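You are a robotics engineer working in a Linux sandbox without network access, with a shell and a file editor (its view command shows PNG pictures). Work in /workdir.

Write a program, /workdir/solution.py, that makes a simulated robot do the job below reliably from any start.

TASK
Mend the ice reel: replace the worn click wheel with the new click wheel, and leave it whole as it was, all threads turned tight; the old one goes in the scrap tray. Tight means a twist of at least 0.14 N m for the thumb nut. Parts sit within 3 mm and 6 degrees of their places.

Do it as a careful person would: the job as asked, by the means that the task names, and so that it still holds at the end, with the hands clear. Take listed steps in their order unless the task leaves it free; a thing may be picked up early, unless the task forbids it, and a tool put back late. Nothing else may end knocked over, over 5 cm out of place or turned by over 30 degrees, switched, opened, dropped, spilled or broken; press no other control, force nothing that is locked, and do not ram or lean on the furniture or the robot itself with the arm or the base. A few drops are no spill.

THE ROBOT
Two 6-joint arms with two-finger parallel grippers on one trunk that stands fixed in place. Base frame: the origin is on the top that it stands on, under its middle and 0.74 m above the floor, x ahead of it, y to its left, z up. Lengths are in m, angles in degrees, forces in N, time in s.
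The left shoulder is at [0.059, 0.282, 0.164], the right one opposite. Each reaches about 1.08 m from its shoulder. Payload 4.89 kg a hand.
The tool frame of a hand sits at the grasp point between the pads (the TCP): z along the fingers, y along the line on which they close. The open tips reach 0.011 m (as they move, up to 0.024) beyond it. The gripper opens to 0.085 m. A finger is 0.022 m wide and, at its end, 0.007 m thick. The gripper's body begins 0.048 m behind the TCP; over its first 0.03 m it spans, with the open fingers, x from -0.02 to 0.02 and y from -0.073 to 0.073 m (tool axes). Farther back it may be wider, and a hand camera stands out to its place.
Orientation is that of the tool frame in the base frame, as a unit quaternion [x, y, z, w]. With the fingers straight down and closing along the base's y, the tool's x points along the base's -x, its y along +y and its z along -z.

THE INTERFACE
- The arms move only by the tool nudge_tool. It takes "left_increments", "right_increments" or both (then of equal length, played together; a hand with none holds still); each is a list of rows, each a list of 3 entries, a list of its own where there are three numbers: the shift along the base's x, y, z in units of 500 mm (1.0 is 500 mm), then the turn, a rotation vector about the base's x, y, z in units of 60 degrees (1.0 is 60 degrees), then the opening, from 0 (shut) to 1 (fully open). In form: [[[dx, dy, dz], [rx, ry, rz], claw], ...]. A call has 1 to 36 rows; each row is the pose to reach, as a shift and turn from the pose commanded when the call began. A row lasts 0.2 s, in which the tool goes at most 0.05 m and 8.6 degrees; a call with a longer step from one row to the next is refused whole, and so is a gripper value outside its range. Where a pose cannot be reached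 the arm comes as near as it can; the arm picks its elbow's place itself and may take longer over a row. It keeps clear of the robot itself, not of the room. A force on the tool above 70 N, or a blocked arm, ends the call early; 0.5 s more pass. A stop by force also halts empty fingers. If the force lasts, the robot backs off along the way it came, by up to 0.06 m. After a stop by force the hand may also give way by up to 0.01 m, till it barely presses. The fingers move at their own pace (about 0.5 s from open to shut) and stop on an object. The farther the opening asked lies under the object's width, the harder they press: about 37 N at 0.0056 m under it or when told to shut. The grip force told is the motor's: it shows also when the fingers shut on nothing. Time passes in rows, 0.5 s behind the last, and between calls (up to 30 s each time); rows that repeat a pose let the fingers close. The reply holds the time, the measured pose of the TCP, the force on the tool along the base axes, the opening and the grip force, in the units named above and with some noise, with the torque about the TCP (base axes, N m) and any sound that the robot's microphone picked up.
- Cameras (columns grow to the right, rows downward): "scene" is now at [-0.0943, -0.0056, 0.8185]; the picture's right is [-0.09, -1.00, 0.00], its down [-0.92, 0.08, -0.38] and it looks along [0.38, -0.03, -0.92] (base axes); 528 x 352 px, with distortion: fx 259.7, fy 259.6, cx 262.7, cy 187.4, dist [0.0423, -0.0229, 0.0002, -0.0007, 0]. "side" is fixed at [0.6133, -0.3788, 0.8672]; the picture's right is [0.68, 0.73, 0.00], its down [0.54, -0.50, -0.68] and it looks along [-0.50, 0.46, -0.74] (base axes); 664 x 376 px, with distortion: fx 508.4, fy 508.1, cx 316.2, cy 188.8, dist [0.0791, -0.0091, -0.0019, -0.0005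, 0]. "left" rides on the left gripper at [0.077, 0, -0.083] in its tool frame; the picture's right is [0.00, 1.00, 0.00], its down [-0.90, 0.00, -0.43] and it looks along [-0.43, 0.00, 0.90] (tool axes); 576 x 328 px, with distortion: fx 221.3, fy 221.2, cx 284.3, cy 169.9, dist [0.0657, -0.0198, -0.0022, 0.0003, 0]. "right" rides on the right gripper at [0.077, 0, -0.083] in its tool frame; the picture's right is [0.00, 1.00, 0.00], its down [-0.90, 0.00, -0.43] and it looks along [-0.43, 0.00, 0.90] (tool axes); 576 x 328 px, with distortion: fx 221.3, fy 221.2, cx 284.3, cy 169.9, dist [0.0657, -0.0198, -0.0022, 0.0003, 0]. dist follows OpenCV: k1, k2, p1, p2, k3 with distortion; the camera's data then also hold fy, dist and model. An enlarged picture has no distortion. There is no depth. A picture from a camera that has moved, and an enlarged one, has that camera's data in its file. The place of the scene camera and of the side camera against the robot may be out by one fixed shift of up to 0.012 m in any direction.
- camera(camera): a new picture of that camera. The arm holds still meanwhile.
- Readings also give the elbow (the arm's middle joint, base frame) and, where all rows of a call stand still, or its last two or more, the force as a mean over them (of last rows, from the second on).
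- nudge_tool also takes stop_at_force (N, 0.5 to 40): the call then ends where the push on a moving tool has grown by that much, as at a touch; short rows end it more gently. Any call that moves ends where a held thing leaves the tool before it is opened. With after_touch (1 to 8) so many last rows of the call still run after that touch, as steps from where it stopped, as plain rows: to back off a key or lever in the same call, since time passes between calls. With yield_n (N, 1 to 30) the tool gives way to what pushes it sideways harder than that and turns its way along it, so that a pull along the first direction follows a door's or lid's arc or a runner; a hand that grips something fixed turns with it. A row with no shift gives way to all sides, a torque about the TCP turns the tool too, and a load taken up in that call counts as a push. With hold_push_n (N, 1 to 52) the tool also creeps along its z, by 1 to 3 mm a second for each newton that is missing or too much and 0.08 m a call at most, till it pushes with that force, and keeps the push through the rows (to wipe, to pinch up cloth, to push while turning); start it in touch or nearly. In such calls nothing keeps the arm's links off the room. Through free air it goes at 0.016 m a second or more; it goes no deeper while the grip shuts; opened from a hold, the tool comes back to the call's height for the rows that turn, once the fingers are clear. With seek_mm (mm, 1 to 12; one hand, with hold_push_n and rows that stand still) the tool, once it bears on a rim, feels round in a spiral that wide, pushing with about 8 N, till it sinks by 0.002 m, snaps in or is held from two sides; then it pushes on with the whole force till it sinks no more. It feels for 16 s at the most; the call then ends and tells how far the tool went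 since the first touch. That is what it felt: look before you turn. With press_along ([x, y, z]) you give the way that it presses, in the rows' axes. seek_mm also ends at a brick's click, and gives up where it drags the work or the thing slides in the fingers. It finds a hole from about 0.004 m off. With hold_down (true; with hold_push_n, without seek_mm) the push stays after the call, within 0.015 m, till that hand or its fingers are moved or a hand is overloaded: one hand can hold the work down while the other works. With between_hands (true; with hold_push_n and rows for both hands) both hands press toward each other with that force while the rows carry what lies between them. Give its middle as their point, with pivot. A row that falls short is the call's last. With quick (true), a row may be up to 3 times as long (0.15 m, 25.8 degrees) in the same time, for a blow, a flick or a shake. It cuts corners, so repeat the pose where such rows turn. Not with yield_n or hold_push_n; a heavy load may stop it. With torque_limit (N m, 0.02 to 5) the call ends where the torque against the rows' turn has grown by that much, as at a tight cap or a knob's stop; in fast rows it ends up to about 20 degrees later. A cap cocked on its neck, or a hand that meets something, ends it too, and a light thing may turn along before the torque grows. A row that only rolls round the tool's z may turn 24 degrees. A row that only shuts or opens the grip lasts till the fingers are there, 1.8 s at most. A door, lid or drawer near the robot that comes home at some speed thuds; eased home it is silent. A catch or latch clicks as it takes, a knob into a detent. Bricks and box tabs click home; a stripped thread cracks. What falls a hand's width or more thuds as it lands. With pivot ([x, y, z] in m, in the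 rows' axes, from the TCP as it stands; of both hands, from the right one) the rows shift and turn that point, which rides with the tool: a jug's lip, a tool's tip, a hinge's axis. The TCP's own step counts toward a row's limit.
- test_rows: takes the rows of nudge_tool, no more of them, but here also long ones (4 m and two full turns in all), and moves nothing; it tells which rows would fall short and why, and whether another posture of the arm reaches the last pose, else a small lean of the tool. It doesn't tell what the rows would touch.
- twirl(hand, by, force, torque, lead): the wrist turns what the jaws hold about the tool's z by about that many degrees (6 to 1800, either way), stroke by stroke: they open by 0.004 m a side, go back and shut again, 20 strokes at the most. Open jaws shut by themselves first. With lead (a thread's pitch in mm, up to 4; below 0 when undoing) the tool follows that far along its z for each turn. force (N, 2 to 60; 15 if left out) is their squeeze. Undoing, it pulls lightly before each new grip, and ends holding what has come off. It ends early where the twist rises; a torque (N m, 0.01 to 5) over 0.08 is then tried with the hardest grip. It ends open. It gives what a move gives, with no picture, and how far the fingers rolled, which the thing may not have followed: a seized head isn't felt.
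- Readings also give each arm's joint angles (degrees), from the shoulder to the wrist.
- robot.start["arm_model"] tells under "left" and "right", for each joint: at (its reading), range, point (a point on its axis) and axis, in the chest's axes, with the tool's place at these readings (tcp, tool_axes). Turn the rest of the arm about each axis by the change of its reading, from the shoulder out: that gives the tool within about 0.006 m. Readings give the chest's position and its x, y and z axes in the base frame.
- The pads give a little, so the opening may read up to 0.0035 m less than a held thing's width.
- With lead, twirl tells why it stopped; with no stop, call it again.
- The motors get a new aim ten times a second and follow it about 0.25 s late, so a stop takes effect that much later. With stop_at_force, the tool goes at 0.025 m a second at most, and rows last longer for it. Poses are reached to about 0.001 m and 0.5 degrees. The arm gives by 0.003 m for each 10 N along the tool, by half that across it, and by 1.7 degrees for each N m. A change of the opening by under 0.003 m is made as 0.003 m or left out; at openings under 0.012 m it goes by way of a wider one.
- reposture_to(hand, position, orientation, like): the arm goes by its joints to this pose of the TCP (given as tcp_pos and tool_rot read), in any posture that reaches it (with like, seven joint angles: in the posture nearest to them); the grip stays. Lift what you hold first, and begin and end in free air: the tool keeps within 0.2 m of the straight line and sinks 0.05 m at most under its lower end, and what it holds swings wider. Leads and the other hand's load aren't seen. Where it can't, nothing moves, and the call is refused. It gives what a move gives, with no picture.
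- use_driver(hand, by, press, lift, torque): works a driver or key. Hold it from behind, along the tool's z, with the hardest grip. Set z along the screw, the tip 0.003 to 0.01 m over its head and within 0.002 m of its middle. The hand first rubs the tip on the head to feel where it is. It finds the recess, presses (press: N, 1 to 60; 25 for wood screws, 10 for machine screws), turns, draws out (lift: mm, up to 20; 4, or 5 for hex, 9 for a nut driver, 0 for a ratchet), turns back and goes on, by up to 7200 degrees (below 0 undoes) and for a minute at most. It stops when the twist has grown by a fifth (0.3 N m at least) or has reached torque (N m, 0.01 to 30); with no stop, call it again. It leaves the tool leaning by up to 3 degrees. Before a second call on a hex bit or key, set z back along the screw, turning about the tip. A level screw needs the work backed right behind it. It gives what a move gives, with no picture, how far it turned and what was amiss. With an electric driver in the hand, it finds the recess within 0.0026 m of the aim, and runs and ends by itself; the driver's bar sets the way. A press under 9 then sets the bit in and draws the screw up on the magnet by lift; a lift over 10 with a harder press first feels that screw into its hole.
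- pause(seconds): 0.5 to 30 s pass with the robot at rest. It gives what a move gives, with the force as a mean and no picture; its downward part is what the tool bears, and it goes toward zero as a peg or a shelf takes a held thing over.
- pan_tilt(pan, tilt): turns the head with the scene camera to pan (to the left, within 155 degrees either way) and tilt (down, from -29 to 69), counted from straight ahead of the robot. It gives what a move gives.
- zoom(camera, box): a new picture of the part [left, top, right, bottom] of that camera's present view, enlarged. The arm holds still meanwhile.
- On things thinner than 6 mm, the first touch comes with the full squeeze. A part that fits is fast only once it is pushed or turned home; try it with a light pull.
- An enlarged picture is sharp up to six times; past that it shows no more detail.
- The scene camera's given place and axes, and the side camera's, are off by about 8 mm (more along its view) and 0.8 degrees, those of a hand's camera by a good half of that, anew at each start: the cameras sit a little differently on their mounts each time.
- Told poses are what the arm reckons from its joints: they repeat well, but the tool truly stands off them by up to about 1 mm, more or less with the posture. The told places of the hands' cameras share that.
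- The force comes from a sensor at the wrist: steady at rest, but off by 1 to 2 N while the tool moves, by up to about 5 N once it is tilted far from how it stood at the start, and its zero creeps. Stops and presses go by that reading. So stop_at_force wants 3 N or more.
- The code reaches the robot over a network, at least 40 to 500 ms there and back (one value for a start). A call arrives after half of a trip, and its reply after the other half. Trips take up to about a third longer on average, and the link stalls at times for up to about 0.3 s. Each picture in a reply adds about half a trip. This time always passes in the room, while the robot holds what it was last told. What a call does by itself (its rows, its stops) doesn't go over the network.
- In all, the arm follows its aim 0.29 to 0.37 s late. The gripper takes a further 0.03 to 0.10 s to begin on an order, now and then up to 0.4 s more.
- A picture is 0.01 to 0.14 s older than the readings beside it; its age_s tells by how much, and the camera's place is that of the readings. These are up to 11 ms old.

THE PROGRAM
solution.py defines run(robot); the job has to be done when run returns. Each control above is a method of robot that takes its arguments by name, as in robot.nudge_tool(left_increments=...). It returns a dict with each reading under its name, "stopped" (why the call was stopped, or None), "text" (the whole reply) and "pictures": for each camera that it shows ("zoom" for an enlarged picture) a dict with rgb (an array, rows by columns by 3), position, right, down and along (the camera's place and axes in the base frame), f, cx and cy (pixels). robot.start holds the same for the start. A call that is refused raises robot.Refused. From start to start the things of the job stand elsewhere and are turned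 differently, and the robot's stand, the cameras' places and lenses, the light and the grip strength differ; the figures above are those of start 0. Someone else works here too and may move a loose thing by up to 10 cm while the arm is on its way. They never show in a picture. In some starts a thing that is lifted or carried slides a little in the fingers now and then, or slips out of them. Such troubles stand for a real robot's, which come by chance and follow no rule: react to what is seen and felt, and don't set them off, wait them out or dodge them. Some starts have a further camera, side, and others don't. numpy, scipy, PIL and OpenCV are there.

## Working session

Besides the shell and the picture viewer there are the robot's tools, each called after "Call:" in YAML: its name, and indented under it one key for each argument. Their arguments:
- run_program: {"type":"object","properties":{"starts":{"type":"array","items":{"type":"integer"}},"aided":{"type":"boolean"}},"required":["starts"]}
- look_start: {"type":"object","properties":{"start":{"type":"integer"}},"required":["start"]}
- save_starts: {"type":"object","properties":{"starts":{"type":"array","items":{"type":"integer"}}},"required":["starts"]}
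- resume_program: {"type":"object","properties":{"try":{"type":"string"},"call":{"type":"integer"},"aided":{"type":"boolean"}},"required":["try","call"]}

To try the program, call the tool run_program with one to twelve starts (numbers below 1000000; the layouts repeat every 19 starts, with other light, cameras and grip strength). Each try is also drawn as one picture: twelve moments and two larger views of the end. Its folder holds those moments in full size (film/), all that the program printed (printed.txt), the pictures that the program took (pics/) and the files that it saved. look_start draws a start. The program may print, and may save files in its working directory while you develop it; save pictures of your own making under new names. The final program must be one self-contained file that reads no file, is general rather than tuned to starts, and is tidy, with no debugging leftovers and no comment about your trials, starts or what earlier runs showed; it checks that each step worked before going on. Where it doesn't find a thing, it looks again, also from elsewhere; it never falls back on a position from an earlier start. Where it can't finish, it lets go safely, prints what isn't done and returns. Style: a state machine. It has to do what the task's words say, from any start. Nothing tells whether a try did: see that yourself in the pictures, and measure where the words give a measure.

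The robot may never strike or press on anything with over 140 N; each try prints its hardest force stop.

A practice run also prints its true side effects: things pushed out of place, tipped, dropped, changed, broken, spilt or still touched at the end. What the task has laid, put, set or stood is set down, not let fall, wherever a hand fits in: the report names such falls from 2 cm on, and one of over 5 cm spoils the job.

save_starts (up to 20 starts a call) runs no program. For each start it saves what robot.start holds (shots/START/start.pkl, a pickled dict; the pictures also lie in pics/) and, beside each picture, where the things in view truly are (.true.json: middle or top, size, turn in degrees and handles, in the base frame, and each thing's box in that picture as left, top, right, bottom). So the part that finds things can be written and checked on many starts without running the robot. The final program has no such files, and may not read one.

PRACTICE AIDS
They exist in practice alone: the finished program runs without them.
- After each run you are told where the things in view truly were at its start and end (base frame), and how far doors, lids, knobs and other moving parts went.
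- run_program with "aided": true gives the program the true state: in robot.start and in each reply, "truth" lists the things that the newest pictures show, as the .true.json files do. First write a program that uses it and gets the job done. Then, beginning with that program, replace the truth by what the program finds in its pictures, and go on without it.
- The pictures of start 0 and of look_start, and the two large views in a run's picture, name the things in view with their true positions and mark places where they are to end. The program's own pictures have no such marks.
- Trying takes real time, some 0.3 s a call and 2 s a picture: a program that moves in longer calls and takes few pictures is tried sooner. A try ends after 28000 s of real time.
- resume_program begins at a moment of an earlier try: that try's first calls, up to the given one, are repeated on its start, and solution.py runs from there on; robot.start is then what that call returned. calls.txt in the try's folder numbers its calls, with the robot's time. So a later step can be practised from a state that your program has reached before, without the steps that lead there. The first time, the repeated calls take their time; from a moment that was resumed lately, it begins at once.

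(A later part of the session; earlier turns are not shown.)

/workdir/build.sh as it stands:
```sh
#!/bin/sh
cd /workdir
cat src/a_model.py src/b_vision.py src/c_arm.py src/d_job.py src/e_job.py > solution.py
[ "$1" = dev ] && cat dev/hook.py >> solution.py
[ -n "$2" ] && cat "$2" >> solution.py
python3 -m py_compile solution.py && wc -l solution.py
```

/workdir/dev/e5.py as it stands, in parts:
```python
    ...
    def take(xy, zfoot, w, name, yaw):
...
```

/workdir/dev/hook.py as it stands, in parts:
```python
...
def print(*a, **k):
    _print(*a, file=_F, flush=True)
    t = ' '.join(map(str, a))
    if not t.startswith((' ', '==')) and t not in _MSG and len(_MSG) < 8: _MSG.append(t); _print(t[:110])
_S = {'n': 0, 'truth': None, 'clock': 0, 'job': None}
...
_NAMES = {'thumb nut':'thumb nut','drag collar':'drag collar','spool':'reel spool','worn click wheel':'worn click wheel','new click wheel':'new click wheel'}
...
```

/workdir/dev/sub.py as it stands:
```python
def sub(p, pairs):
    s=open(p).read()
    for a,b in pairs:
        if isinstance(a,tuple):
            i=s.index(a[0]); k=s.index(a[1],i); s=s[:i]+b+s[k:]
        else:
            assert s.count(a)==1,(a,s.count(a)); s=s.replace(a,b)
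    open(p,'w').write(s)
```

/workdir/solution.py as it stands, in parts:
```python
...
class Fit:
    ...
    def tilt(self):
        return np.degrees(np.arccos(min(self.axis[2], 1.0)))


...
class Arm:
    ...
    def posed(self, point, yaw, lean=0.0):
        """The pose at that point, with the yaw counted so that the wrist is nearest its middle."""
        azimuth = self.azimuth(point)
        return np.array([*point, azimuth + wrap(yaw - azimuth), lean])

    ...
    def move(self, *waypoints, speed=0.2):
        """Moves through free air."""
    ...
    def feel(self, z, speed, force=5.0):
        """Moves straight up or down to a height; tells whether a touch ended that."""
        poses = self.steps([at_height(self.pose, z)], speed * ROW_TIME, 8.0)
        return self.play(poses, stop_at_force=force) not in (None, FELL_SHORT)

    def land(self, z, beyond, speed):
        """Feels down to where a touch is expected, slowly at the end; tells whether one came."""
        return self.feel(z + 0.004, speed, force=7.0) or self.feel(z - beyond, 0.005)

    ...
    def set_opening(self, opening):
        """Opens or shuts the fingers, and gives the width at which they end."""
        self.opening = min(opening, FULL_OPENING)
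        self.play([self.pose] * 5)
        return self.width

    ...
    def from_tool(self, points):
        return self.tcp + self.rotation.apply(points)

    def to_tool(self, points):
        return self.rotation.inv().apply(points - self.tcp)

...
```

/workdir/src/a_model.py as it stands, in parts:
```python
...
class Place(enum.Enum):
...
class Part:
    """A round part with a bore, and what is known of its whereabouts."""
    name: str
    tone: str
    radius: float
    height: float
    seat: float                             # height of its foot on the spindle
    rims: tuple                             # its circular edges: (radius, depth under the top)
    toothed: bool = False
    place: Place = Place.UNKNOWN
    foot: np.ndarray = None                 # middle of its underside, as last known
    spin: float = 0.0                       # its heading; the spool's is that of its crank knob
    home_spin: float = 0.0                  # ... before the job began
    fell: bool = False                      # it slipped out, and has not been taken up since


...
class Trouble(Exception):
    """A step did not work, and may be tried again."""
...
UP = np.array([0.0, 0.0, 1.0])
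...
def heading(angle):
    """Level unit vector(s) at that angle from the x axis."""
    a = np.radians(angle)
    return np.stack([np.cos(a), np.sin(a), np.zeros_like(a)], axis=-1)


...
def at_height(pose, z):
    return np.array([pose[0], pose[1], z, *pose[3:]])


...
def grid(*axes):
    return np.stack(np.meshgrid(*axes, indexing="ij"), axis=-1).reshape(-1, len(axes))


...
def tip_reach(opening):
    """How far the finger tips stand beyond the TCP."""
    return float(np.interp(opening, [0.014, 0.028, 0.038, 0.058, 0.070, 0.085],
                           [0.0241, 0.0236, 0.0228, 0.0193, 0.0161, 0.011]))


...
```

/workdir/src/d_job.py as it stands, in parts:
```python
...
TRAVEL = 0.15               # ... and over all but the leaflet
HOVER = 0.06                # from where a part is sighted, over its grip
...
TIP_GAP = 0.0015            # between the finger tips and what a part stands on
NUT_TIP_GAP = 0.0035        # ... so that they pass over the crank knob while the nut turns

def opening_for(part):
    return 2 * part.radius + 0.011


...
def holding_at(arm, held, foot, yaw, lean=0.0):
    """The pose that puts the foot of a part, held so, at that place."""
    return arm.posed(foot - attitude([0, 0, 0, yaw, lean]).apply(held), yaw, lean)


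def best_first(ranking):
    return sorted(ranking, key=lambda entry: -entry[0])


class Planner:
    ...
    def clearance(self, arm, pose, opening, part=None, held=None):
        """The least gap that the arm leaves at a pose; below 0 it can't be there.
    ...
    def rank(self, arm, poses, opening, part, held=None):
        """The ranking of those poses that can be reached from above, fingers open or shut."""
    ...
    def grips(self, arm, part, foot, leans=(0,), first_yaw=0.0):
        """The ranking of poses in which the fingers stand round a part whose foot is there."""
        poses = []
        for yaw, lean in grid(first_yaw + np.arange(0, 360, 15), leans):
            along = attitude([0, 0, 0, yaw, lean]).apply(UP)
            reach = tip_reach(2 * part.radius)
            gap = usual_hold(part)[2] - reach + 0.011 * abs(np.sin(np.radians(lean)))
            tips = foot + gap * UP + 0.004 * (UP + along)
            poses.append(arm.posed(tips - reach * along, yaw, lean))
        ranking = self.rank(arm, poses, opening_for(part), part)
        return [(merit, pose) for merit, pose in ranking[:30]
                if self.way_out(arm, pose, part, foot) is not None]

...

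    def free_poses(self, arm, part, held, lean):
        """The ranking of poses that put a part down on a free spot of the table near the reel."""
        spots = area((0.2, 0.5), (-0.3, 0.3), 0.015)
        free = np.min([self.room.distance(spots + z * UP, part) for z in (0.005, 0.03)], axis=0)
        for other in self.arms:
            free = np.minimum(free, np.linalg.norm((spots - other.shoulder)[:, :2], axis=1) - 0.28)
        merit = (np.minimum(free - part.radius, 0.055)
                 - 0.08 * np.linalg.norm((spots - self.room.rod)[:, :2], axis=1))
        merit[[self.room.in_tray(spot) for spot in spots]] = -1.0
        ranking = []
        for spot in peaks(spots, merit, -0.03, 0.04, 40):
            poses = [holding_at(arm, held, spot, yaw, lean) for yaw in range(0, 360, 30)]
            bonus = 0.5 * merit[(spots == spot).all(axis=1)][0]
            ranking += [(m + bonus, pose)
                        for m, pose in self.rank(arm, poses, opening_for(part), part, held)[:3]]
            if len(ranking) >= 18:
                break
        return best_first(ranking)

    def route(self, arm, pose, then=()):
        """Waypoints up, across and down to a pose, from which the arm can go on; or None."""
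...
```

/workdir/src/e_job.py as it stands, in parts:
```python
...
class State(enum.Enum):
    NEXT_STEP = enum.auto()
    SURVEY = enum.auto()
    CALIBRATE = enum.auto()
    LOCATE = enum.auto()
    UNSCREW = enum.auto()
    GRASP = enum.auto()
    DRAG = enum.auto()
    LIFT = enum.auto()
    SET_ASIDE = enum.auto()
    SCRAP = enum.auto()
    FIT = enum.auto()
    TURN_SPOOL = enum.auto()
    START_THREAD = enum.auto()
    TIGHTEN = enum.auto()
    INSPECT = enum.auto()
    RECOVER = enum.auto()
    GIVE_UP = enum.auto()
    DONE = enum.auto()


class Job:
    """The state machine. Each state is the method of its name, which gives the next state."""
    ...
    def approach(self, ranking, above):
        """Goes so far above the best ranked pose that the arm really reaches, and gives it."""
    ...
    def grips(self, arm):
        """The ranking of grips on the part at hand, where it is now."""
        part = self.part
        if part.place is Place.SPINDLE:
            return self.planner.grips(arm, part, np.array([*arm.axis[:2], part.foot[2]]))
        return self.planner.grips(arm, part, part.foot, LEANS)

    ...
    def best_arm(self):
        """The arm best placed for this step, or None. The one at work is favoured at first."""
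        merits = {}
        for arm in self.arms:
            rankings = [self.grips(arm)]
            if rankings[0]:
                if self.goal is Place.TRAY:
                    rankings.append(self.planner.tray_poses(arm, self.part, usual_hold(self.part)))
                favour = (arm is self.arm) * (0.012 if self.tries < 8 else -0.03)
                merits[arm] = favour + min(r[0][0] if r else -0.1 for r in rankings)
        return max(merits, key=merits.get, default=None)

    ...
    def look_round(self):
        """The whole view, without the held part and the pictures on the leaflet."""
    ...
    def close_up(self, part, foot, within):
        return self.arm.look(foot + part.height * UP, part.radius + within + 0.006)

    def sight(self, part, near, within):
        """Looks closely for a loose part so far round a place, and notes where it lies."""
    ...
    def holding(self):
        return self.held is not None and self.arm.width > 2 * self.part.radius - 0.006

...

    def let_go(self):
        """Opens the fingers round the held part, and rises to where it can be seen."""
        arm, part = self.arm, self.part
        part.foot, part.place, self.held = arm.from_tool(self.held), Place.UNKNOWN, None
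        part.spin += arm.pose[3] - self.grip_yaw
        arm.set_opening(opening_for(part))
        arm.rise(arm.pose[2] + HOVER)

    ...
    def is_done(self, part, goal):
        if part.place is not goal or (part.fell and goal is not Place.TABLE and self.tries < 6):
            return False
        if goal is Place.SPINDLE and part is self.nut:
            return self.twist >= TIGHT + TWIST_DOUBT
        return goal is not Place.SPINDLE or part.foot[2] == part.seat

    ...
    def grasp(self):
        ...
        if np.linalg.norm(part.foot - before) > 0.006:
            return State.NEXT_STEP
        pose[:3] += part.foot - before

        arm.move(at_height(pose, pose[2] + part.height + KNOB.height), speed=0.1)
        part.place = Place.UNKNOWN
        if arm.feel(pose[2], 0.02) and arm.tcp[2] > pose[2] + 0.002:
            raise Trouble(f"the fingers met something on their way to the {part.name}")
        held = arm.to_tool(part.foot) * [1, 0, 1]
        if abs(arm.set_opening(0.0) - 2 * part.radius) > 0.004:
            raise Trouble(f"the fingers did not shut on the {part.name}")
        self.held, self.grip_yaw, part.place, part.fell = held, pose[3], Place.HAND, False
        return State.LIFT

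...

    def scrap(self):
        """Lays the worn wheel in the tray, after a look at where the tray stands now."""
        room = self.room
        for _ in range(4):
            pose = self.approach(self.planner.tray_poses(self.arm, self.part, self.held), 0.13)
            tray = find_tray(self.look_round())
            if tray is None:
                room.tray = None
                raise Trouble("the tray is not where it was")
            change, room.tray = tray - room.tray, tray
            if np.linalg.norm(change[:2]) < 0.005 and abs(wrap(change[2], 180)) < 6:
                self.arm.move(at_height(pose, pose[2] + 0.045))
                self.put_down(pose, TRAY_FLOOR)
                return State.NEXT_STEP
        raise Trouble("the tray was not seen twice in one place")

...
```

View /tmp/a.png

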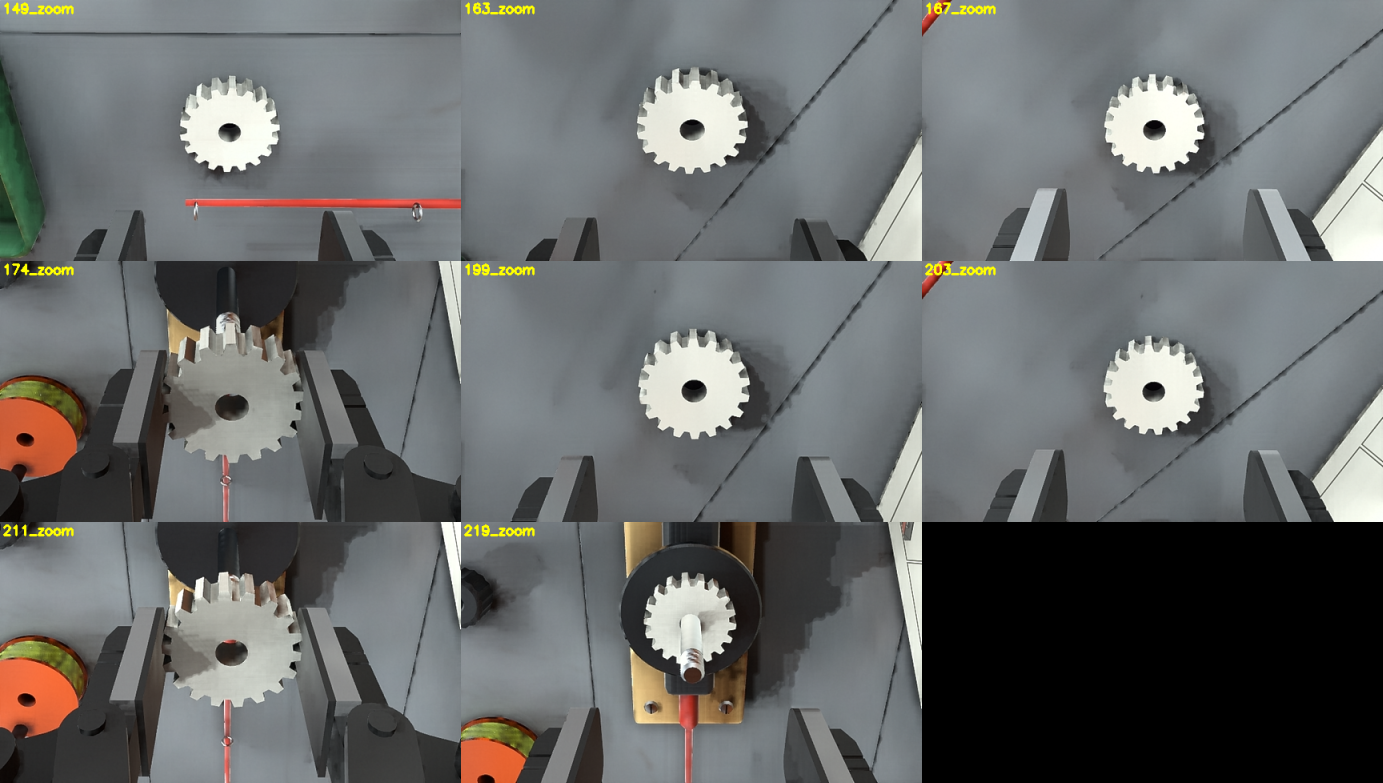

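```bash
cd /workdir && cp solution.py dev/solution_v3.py && cp -r src dev/src_v3 && python3 - <<'EOF'
import sys; sys.path.insert(0,'dev')
from sub import sub
sub('src/a_model.py',[('''    fell: bool = False ''','''    tilt: float = 0.0                       # toward that heading: 90 on its edge, 180 upside down
    fell: bool = False ''')])
sub('src/d_job.py',[('''NUT_TIP_GAP = 0.0035 ''','''FULL_LEANS = (-35.0, 50.0)  # with which the hand still keeps off the table
NUT_TIP_GAP = 0.0035 '''),
('''def best_first(''','''def tipping(arm, part, spot, yaw, lean, tilt):
    """The pose with the finger tips at the middle of a part that rests there at such a tilt."""
    beyond = 0.3 * part.radius
    rest = abs(heading(tilt)[:2]) @ [part.height / 2, part.radius]
    middle = spot + max(rest, 0.0105 + 0.7 * beyond) * UP
    return holding_at(arm, (tip_reach(2 * part.radius) - beyond) * UP, middle, yaw, lean)


def best_first('''),
('''        poses = []
        for yaw, lean in grid(first_yaw''','''        if part.tilt == 90:
            poses = [tipping(arm, part, foot, yaw, lean, 90)
                     for yaw, lean in grid([part.spin, part.spin + 180], leans)]
            return self.rank(arm, poses, opening_for(part), part)
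        poses = []
        for yaw, lean in grid(first_yaw'''),
('''            poses = [holding_at(arm, held, spot, yaw, lean) for yaw in range(0, 360, 30)]
''','''            poses = [holding_at(arm, held, spot, yaw, lean) for yaw in range(0, 360, 30)
                     if not part.tilt or self.can_tip(arm, part, spot, yaw)]
'''),
('''    def free_poses(''','''    def can_tip(self, arm, part, spot, yaw):
        """Whether the hand has room to lean all the way round a part on that spot."""
        poses = [tipping(arm, part, spot, yaw, lean, 0) for lean in np.linspace(*FULL_LEANS, 6)]
        return all(self.clearance(arm, pose, opening_for(part), part) > 0.005 for pose in poses)

    def free_poses(''')])
sub('src/e_job.py',[('''    SET_ASIDE = enum.auto()
''','''    SET_ASIDE = enum.auto()
    TURN_OVER = enum.auto()
'''),
('''        if part.place is not goal or (part.fell and goal is not Place.TABLE and self.tries < 6):
            return False
''','''        if part.place is not goal or part.tilt:
            return False
        if part.fell and goal is not Place.TABLE and self.tries < 6:
            return False
'''),
('''        if self.goal is Place.TRAY:
            return State.SCRAP
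''','''        if part.tilt:
            return State.TURN_OVER
        if self.goal is Place.TRAY:
            return State.SCRAP
'''),
('''    def scrap(self):''','''    def turn_over(self):
        """Sets the held part on a free spot, and tips it by quarter turns until it lies flat."""
        arm, part = self.arm, self.part
        pose = self.approach(self.planner.free_poses(arm, part, self.held, arm.pose[4]), 0.04)
        if not arm.land(pose[2], 0.015, 0.025) or not self.holding():
            raise Trouble(f"the {part.name} was not felt to stand")
        spot, yaw = at_height(arm.from_tool(self.held), 0.0), pose[3]
        tilt, part.tilt = part.tilt, 0.0
        while tilt:
            goal = 90 * np.sign(tilt) * (abs(tilt) > 135)
            first = FULL_LEANS[int(tilt > 0)]
            last = np.clip(first + goal - tilt, *FULL_LEANS)
            arm.set_opening(opening_for(part))
            arm.move(*[tipping(arm, part, spot, yaw, lean, tilt)
                       for lean in np.linspace(arm.pose[4], first, 5)], speed=0.05)
            self.take(spot)
            arm.move(*[tipping(arm, part, spot + 0.012 * UP, yaw, lean, tilt + lean - first)
                       for lean in np.linspace(first, last, 5)], speed=0.05)
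            arm.feel(tipping(arm, part, spot, yaw, last, goal)[2], 0.008)
            self.held, tilt = arm.to_tool(spot), goal
        self.let_go()
        arm.move(arm.posed(at_height(spot, TRAVEL), yaw), speed=0.1)
        self.sight(part, spot, 0.03)
        return State.NEXT_STEP

    def scrap(self):'''),
('''        held = arm.to_tool(part.foot) * [1, 0, 1]
        if abs(arm.set_opening(0.0) - 2 * part.radius) > 0.004:
            raise Trouble(f"the fingers did not shut on the {part.name}")
        self.held, self.grip_yaw, part.place, part.fell = held, pose[3], Place.HAND, False
''','''        self.take(part.foot)
        part.fell = False
'''),
('''    def let_go(self):''','''    def take(self, foot):
        """Shuts the fingers on the part at hand, whose foot is there."""
        arm, part = self.arm, self.part
        held = arm.to_tool(foot) * [1, 0, 1]
        if abs(arm.set_opening(0.0) - 2 * part.radius) > 0.004:
            raise Trouble(f"the fingers did not shut on the {part.name}")
        self.held, self.grip_yaw, part.place = held, arm.pose[3], Place.HAND

    def let_go(self):''')])
EOF
cat > dev/chaos4.py <<'EOF'
# practice only: stand parts on edge / upside down, take pictures, and right them by the truth
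def _tr(name):
    for t in _S['truth'] or []:
        if t['name'] == _NAMES.get(name, name) and 'centre' in t: return t
def _stroke(self, spot, yaw, tilt, goal, first):
    arm, part = self.arm, self.part
    last = np.clip(first + goal - tilt, *FULL_LEANS)
    arm.set_opening(opening_for(part))
    arm.move(*[tipping(arm, part, spot, yaw, l, tilt) for l in np.linspace(arm.pose[4], first, 5)], speed=0.05)
    self.take(spot)
    arm.move(*[tipping(arm, part, spot + 0.02 * UP, yaw, l, tilt + l - first) for l in np.linspace(first, last, 5)], speed=0.05)
    arm.feel(tipping(arm, part, spot, yaw, last, goal)[2] - 0.012, 0.008)
    self.held = arm.to_tool(spot)
def _upset(self, quarter):
    """holding the part: stand it on edge (1) or upside down (2)"""
    arm, part = self.arm, self.part
    rng = _S['rng']
    part.tilt = 90.0
    r = self.planner.free_poses(arm, part, self.held, arm.pose[4]); part.tilt = 0.0
    r = [r[i] for i in rng.permutation(len(r))]
    pose = self.approach(r, 0.04); arm.land(pose[2], 0.015, 0.025)
    spot, yaw = at_height(arm.from_tool(self.held), 0.0), pose[3]
    for k in range(quarter): _stroke(self, spot, yaw, 90 * k, 90 * k + 90, FULL_LEANS[0])
    self.let_go(); arm.move(arm.posed(at_height(spot, TRAVEL), yaw), speed=0.1)
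    self.close_up(part, spot, 0.05); t = _tr(part.name)
    print(f'CHAOS upset {part.name} x{quarter} at {spot} yaw {yaw:.0f} true {t and {k: v for k, v in t.items() if k != "box"}}')
    return spot, yaw
def _dataset(self, spot):
    arm, part, rng = self.arm, self.part, _S['rng']
    _S['state'] = 'data ' + part.name
    for z, off in ((0.09, 0), (0.09, 0), (0.11, 0.01), (0.26, 0.03), (0.26, 0.08), (0.40, 0.15)):
        for _ in range(10):
            p = arm.posed(at_height(spot + off * heading(rng.uniform(0, 360)), z), rng.uniform(0, 360))
            if self.planner.clearance(arm, p, arm.width) <= 0: continue
            w = self.planner.route(arm, p)
            if w is None: continue
            arm.move(*w)
            if z > 0.2: self.look_round()
            self.close_up(part, spot + rng.normal(size=3) * [0.003, 0.003, 0], 0.025 if z < 0.2 else 0.012)
            break
_sa = Job.set_aside; _fit = Job.fit; _DONE = set()
def _chaos(self, orig):
    part, arm = self.part, self.arm
    _S.setdefault('rng', np.random.default_rng(int(self.robot.start['pictures']['scene']['rgb'].sum()) % 2**31))
    if part.name in _DONE: return orig(self)
    _DONE.add(part.name)
    spot, yaw = _upset(self, 1)
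    t = _tr(part.name)
    _dataset(self, at_height(np.array(t['centre']), 0.0) if t else spot)
    t = _tr(part.name)
    if t is None or t['centre'][2] < part.radius - 0.003:
        part.place = Place.UNKNOWN; return State.NEXT_STEP
    spot = at_height(np.array(t['centre']), 0.0) - (part is self.spool) * 0.006 * heading(yaw)
    part.foot, part.spin, part.tilt, part.place = spot, yaw, 90.0, Place.TABLE
    arm.set_opening(opening_for(part))
    pose = self.approach(self.grips(arm), HOVER); arm.feel(pose[2], 0.02); self.take(spot)
    return State.LIFT
Job.set_aside = lambda self: _chaos(self, _sa)
Job.fit = lambda self: _chaos(self, _fit)
EOF
./build.sh dev dev/chaos4.py
```

```text
1923 solution.py
```

Call:
run_program:
  starts: [6001,6006,6011]
  aided: true

```text
start 6001: the program ran to its end; ended at 1008 s after 340 calls; force stops 0; side effects: none; picture: runs/025_start6001/film.png
truly, at the start (base frame, m): new click wheel middle [0.324, 0.04, 0.005], turned -19.0 degrees; reel spool middle [0.23, 0.02, 0.069], turned -90.0 degrees; drag collar middle [0.23, 0.02, 0.079], turned -90.0 degrees; thumb nut middle [0.23, 0.02, 0.093], turned -90.0 degrees; scrap tray top [0.22, -0.32, 0.004], turned -90.0 degrees; reel leaflet middle [0.474, 0.135, 0.133], turned -92.0 degrees; tackle window right casement middle [0.819, -0.469, 0.648], turned to 0.0 degrees (shut 0.0, open 60.0); lake window left casement middle [0.819, -0.031, 0.648], turned to 0.0 degrees (shut 0.0, open 60.0)
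truly, at the end (base frame, m): new click wheel middle [0.23, 0.02, 0.047], turned -49.0 degrees; reel spool middle [0.23, 0.02, 0.069], turned -87.0 degrees; drag collar middle [0.23, 0.02, 0.079], turned 12.0 degrees; thumb nut middle [0.23, 0.02, 0.093], turned -34.0 degrees; worn click wheel middle [0.222, -0.317, 0.009], turned -46.0 degrees; scrap tray top [0.22, -0.32, 0.004], turned -90.0 degrees; reel leaflet middle [0.474, 0.135, 0.133], turned -92.0 degrees
truly, parts that move: tackle window right casement turns from 0 (shut) to 60 (open) degrees: 0 at the start, 0 to 0 on the way, 0 at the end; lake window left casement turns from 0 (shut) to 60 (open) degrees: 0 at the start, 0 to 0 on the way, 0 at the end
CHAOS upset thumb nut x1 at [0.3203 0.21   0.    ] yaw -90 true {'name': 'thumb nut', 'centre': [0.325, 0.214,
CHAOS upset drag collar x1 at [0.3203 0.2102 0.    ] yaw -90 true {'name': 'drag collar', 'centre': [0.325, 0.
set_aside: the place is out of reach
fit: the place is out of reach
The reel is mended, and its thumb nut is tight with 0.23 N m.

start 6006: the program ran to its end; ended at 1370 s after 452 calls; force stops 0; side effects: none; picture: runs/025_start6006/film.png
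truly, at the start (base frame, m): new click wheel middle [0.304, 0.008, 0.005], turned 97.0 degrees; reel spool middle [0.23, 0.02, 0.069], turned -90.0 degrees; drag collar middle [0.23, 0.02, 0.079], turned -90.0 degrees; thumb nut middle [0.23, 0.02, 0.093], turned -90.0 degrees; scrap tray top [0.22, -0.32, 0.004], turned -90.0 degrees; reel leaflet middle [0.487, 0.073, 0.133], turned -81.0 degrees; tackle window right casement middle [0.819, -0.469, 0.648], turned to 0.0 degrees (shut 0.0, open 60.0); lake window left casement middle [0.819, -0.031, 0.648], turned to 0.0 degrees (shut 0.0, open 60.0)
truly, at the end (base frame, m): new click wheel middle [0.23, 0.02, 0.047], turned -77.0 degrees; reel spool middle [0.23, 0.02, 0.069], turned -88.0 degrees; drag collar middle [0.23, 0.02, 0.079], turned 19.0 degrees; thumb nut middle [0.23, 0.02, 0.093], turned -55.0 degrees; worn click wheel middle [0.225, -0.318, 0.009], turned -45.0 degrees; scrap tray top [0.22, -0.32, 0.004], turned -90.0 degrees; reel leaflet middle [0.487, 0.073, 0.133], turned -81.0 degrees
truly, parts that move: tackle window right casement turns from 0 (shut) to 60 (open) degrees: 0 at the start, 0 to 0 on the way, 0 at the end; lake window left casement turns from 0 (shut) to 60 (open) degrees: 0 at the start, 0 to 0 on the way, 0 at the end
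CHAOS upset thumb nut x1 at [ 0.3649 -0.105   0.    ] yaw -90 true {'name': 'thumb nut', 'centre': [0.369, -0.
CHAOS upset drag collar x1 at [ 0.3056 -0.2102  0.    ] yaw -90 true {'name': 'drag collar', 'centre': [0.302,
CHAOS upset spool x1 at [ 0.3204 -0.1205  0.    ] yaw -90 true {'name': 'reel spool', 'centre': [0.315, -0.124
CHAOS upset new click wheel x1 at [0.3201 0.0901 0.    ] yaw 90 true {'name': 'new click wheel', 'centre': [0.
The reel is mended, and its thumb nut is tight with 0.22 N m.

start 6011: the program ran to its end; ended at 1497 s after 665 calls; force stops 0; side effects: none; picture: runs/025_start6011/film.png
truly, at the start (base frame, m): new click wheel middle [0.399, -0.232, 0.005], turned 96.0 degrees; reel spool middle [0.28, 0.02, 0.069], turned -90.0 degrees; drag collar middle [0.28, 0.02, 0.079], turned -90.0 degrees; thumb nut middle [0.28, 0.02, 0.093], turned -90.0 degrees; reel leaflet middle [0.492, 0.059, 0.133], turned -94.0 degrees; scrap tray middle [0.27, -0.32, 0.012], turned -90.0 degrees; lake window left casement middle [0.869, -0.031, 0.648], turned to 0.0 degrees (shut 0.0, open 60.0)
truly, at the end (base frame, m): 
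truly, parts that move: lake window left casement turns from 0 (shut) to 60 (open) degrees: 0 at the start, 0 to 0 on the way, 0 at the end; tackle window right casement turns from 0 (shut) to 60 (open) degrees: 0 at the start, 0 to 0 on the way, 0 at the end
CHAOS upset thumb nut x1 at [0.3503 0.2098 0.    ] yaw 90 true {'name': 'thumb nut', 'centre': [0.349, 0.206, 
CHAOS upset drag collar x1 at [0.3506 0.2099 0.    ] yaw 90 true None
CHAOS upset spool x1 at [0.3502 0.2699 0.    ] yaw 90 true None
fit: the place is out of reach
Not done: fit the spool to the reel; fit the drag collar to the reel; fit the thumb nut to the reel; tighten t
```

```bash
cd /workdir && ls && wc -l src/*.py && md5sum dev/solution_v3.py && diff -r dev/src_v3 src | head -300
```

```text
__pycache__
build.sh
dev
pics
runs
shots
solution.py
src
src_v1
start0
  199 src/a_model.py
  380 src/b_vision.py
  304 src/c_arm.py
  188 src/d_job.py
  705 src/e_job.py
 1776 total
04fec5b52b0b69b332fea4fd16fe4730  dev/solution_v3.py
diff -r dev/src_v3/a_model.py src/a_model.py
57a58
>     tilt: float = 0.0                       # toward that heading: 90 on its edge, 180 upside down
diff -r dev/src_v3/d_job.py src/d_job.py
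12a13
> FULL_LEANS = (-35.0, 50.0)  # with which the hand still keeps off the table
30a32,39
> def tipping(arm, part, spot, yaw, lean, tilt):
>     """The pose with the finger tips at the middle of a part that rests there at such a tilt."""
>     beyond = 0.3 * part.radius
>     rest = abs(heading(tilt)[:2]) @ [part.height / 2, part.radius]
>     middle = spot + max(rest, 0.0105 + 0.7 * beyond) * UP
>     return holding_at(arm, (tip_reach(2 * part.radius) - beyond) * UP, middle, yaw, lean)
> 
> 
77a87,90
>         if part.tilt == 90:
>             poses = [tipping(arm, part, foot, yaw, lean, 90)
>                      for yaw, lean in grid([part.spin, part.spin + 180], leans)]
>             return self.rank(arm, poses, opening_for(part), part)
138a152,156
>     def can_tip(self, arm, part, spot, yaw):
>         """Whether the hand has room to lean all the way round a part on that spot."""
>         poses = [tipping(arm, part, spot, yaw, lean, 0) for lean in np.linspace(*FULL_LEANS, 6)]
>         return all(self.clearance(arm, pose, opening_for(part), part) > 0.005 for pose in poses)
> 
150c168,169
<             poses = [holding_at(arm, held, spot, yaw, lean) for yaw in range(0, 360, 30)]
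---
>             poses = [holding_at(arm, held, spot, yaw, lean) for yaw in range(0, 360, 30)
>                      if not part.tilt or self.can_tip(arm, part, spot, yaw)]
diff -r dev/src_v3/e_job.py src/e_job.py
32a33
>     TURN_OVER = enum.auto()
221a223,230
>     def take(self, foot):
>         """Shuts the fingers on the part at hand, whose foot is there."""
>         arm, part = self.arm, self.part
>         held = arm.to_tool(foot) * [1, 0, 1]
>         if abs(arm.set_opening(0.0) - 2 * part.radius) > 0.004:
>             raise Trouble(f"the fingers did not shut on the {part.name}")
>         self.held, self.grip_yaw, part.place = held, arm.pose[3], Place.HAND
> 
284c293,295
<         if part.place is not goal or (part.fell and goal is not Place.TABLE and self.tries < 6):
---
>         if part.place is not goal or part.tilt:
>             return False
>         if part.fell and goal is not Place.TABLE and self.tries < 6:
429,432c440,441
<         held = arm.to_tool(part.foot) * [1, 0, 1]
<         if abs(arm.set_opening(0.0) - 2 * part.radius) > 0.004:
<             raise Trouble(f"the fingers did not shut on the {part.name}")
<         self.held, self.grip_yaw, part.place, part.fell = held, pose[3], Place.HAND, False
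---
>         self.take(part.foot)
>         part.fell = False
475a485,486
>         if part.tilt:
>             return State.TURN_OVER
486a498,522
>         return State.NEXT_STEP
> 
>     def turn_over(self):
>         """Sets the held part on a free spot, and tips it by quarter turns until it lies flat."""
>         arm, part = self.arm, self.part
>         pose = self.approach(self.planner.free_poses(arm, part, self.held, arm.pose[4]), 0.04)
>         if not arm.land(pose[2], 0.015, 0.025) or not self.holding():
>             raise Trouble(f"the {part.name} was not felt to stand")
>         spot, yaw = at_height(arm.from_tool(self.held), 0.0), pose[3]
>         tilt, part.tilt = part.tilt, 0.0
>         while tilt:
>             goal = 90 * np.sign(tilt) * (abs(tilt) > 135)
>             first = FULL_LEANS[int(tilt > 0)]
>             last = np.clip(first + goal - tilt, *FULL_LEANS)
>             arm.set_opening(opening_for(part))
>             arm.move(*[tipping(arm, part, spot, yaw, lean, tilt)
>                        for lean in np.linspace(arm.pose[4], first, 5)], speed=0.05)
>             self.take(spot)
>             arm.move(*[tipping(arm, part, spot + 0.012 * UP, yaw, lean, tilt + lean - first)
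>                        for lean in np.linspace(first, last, 5)], speed=0.05)
>             arm.feel(tipping(arm, part, spot, yaw, last, goal)[2], 0.008)
>             self.held, tilt = arm.to_tool(spot), goal
>         self.let_go()
>         arm.move(arm.posed(at_height(spot, TRAVEL), yaw), speed=0.1)
>         self.sight(part, spot, 0.03)
```

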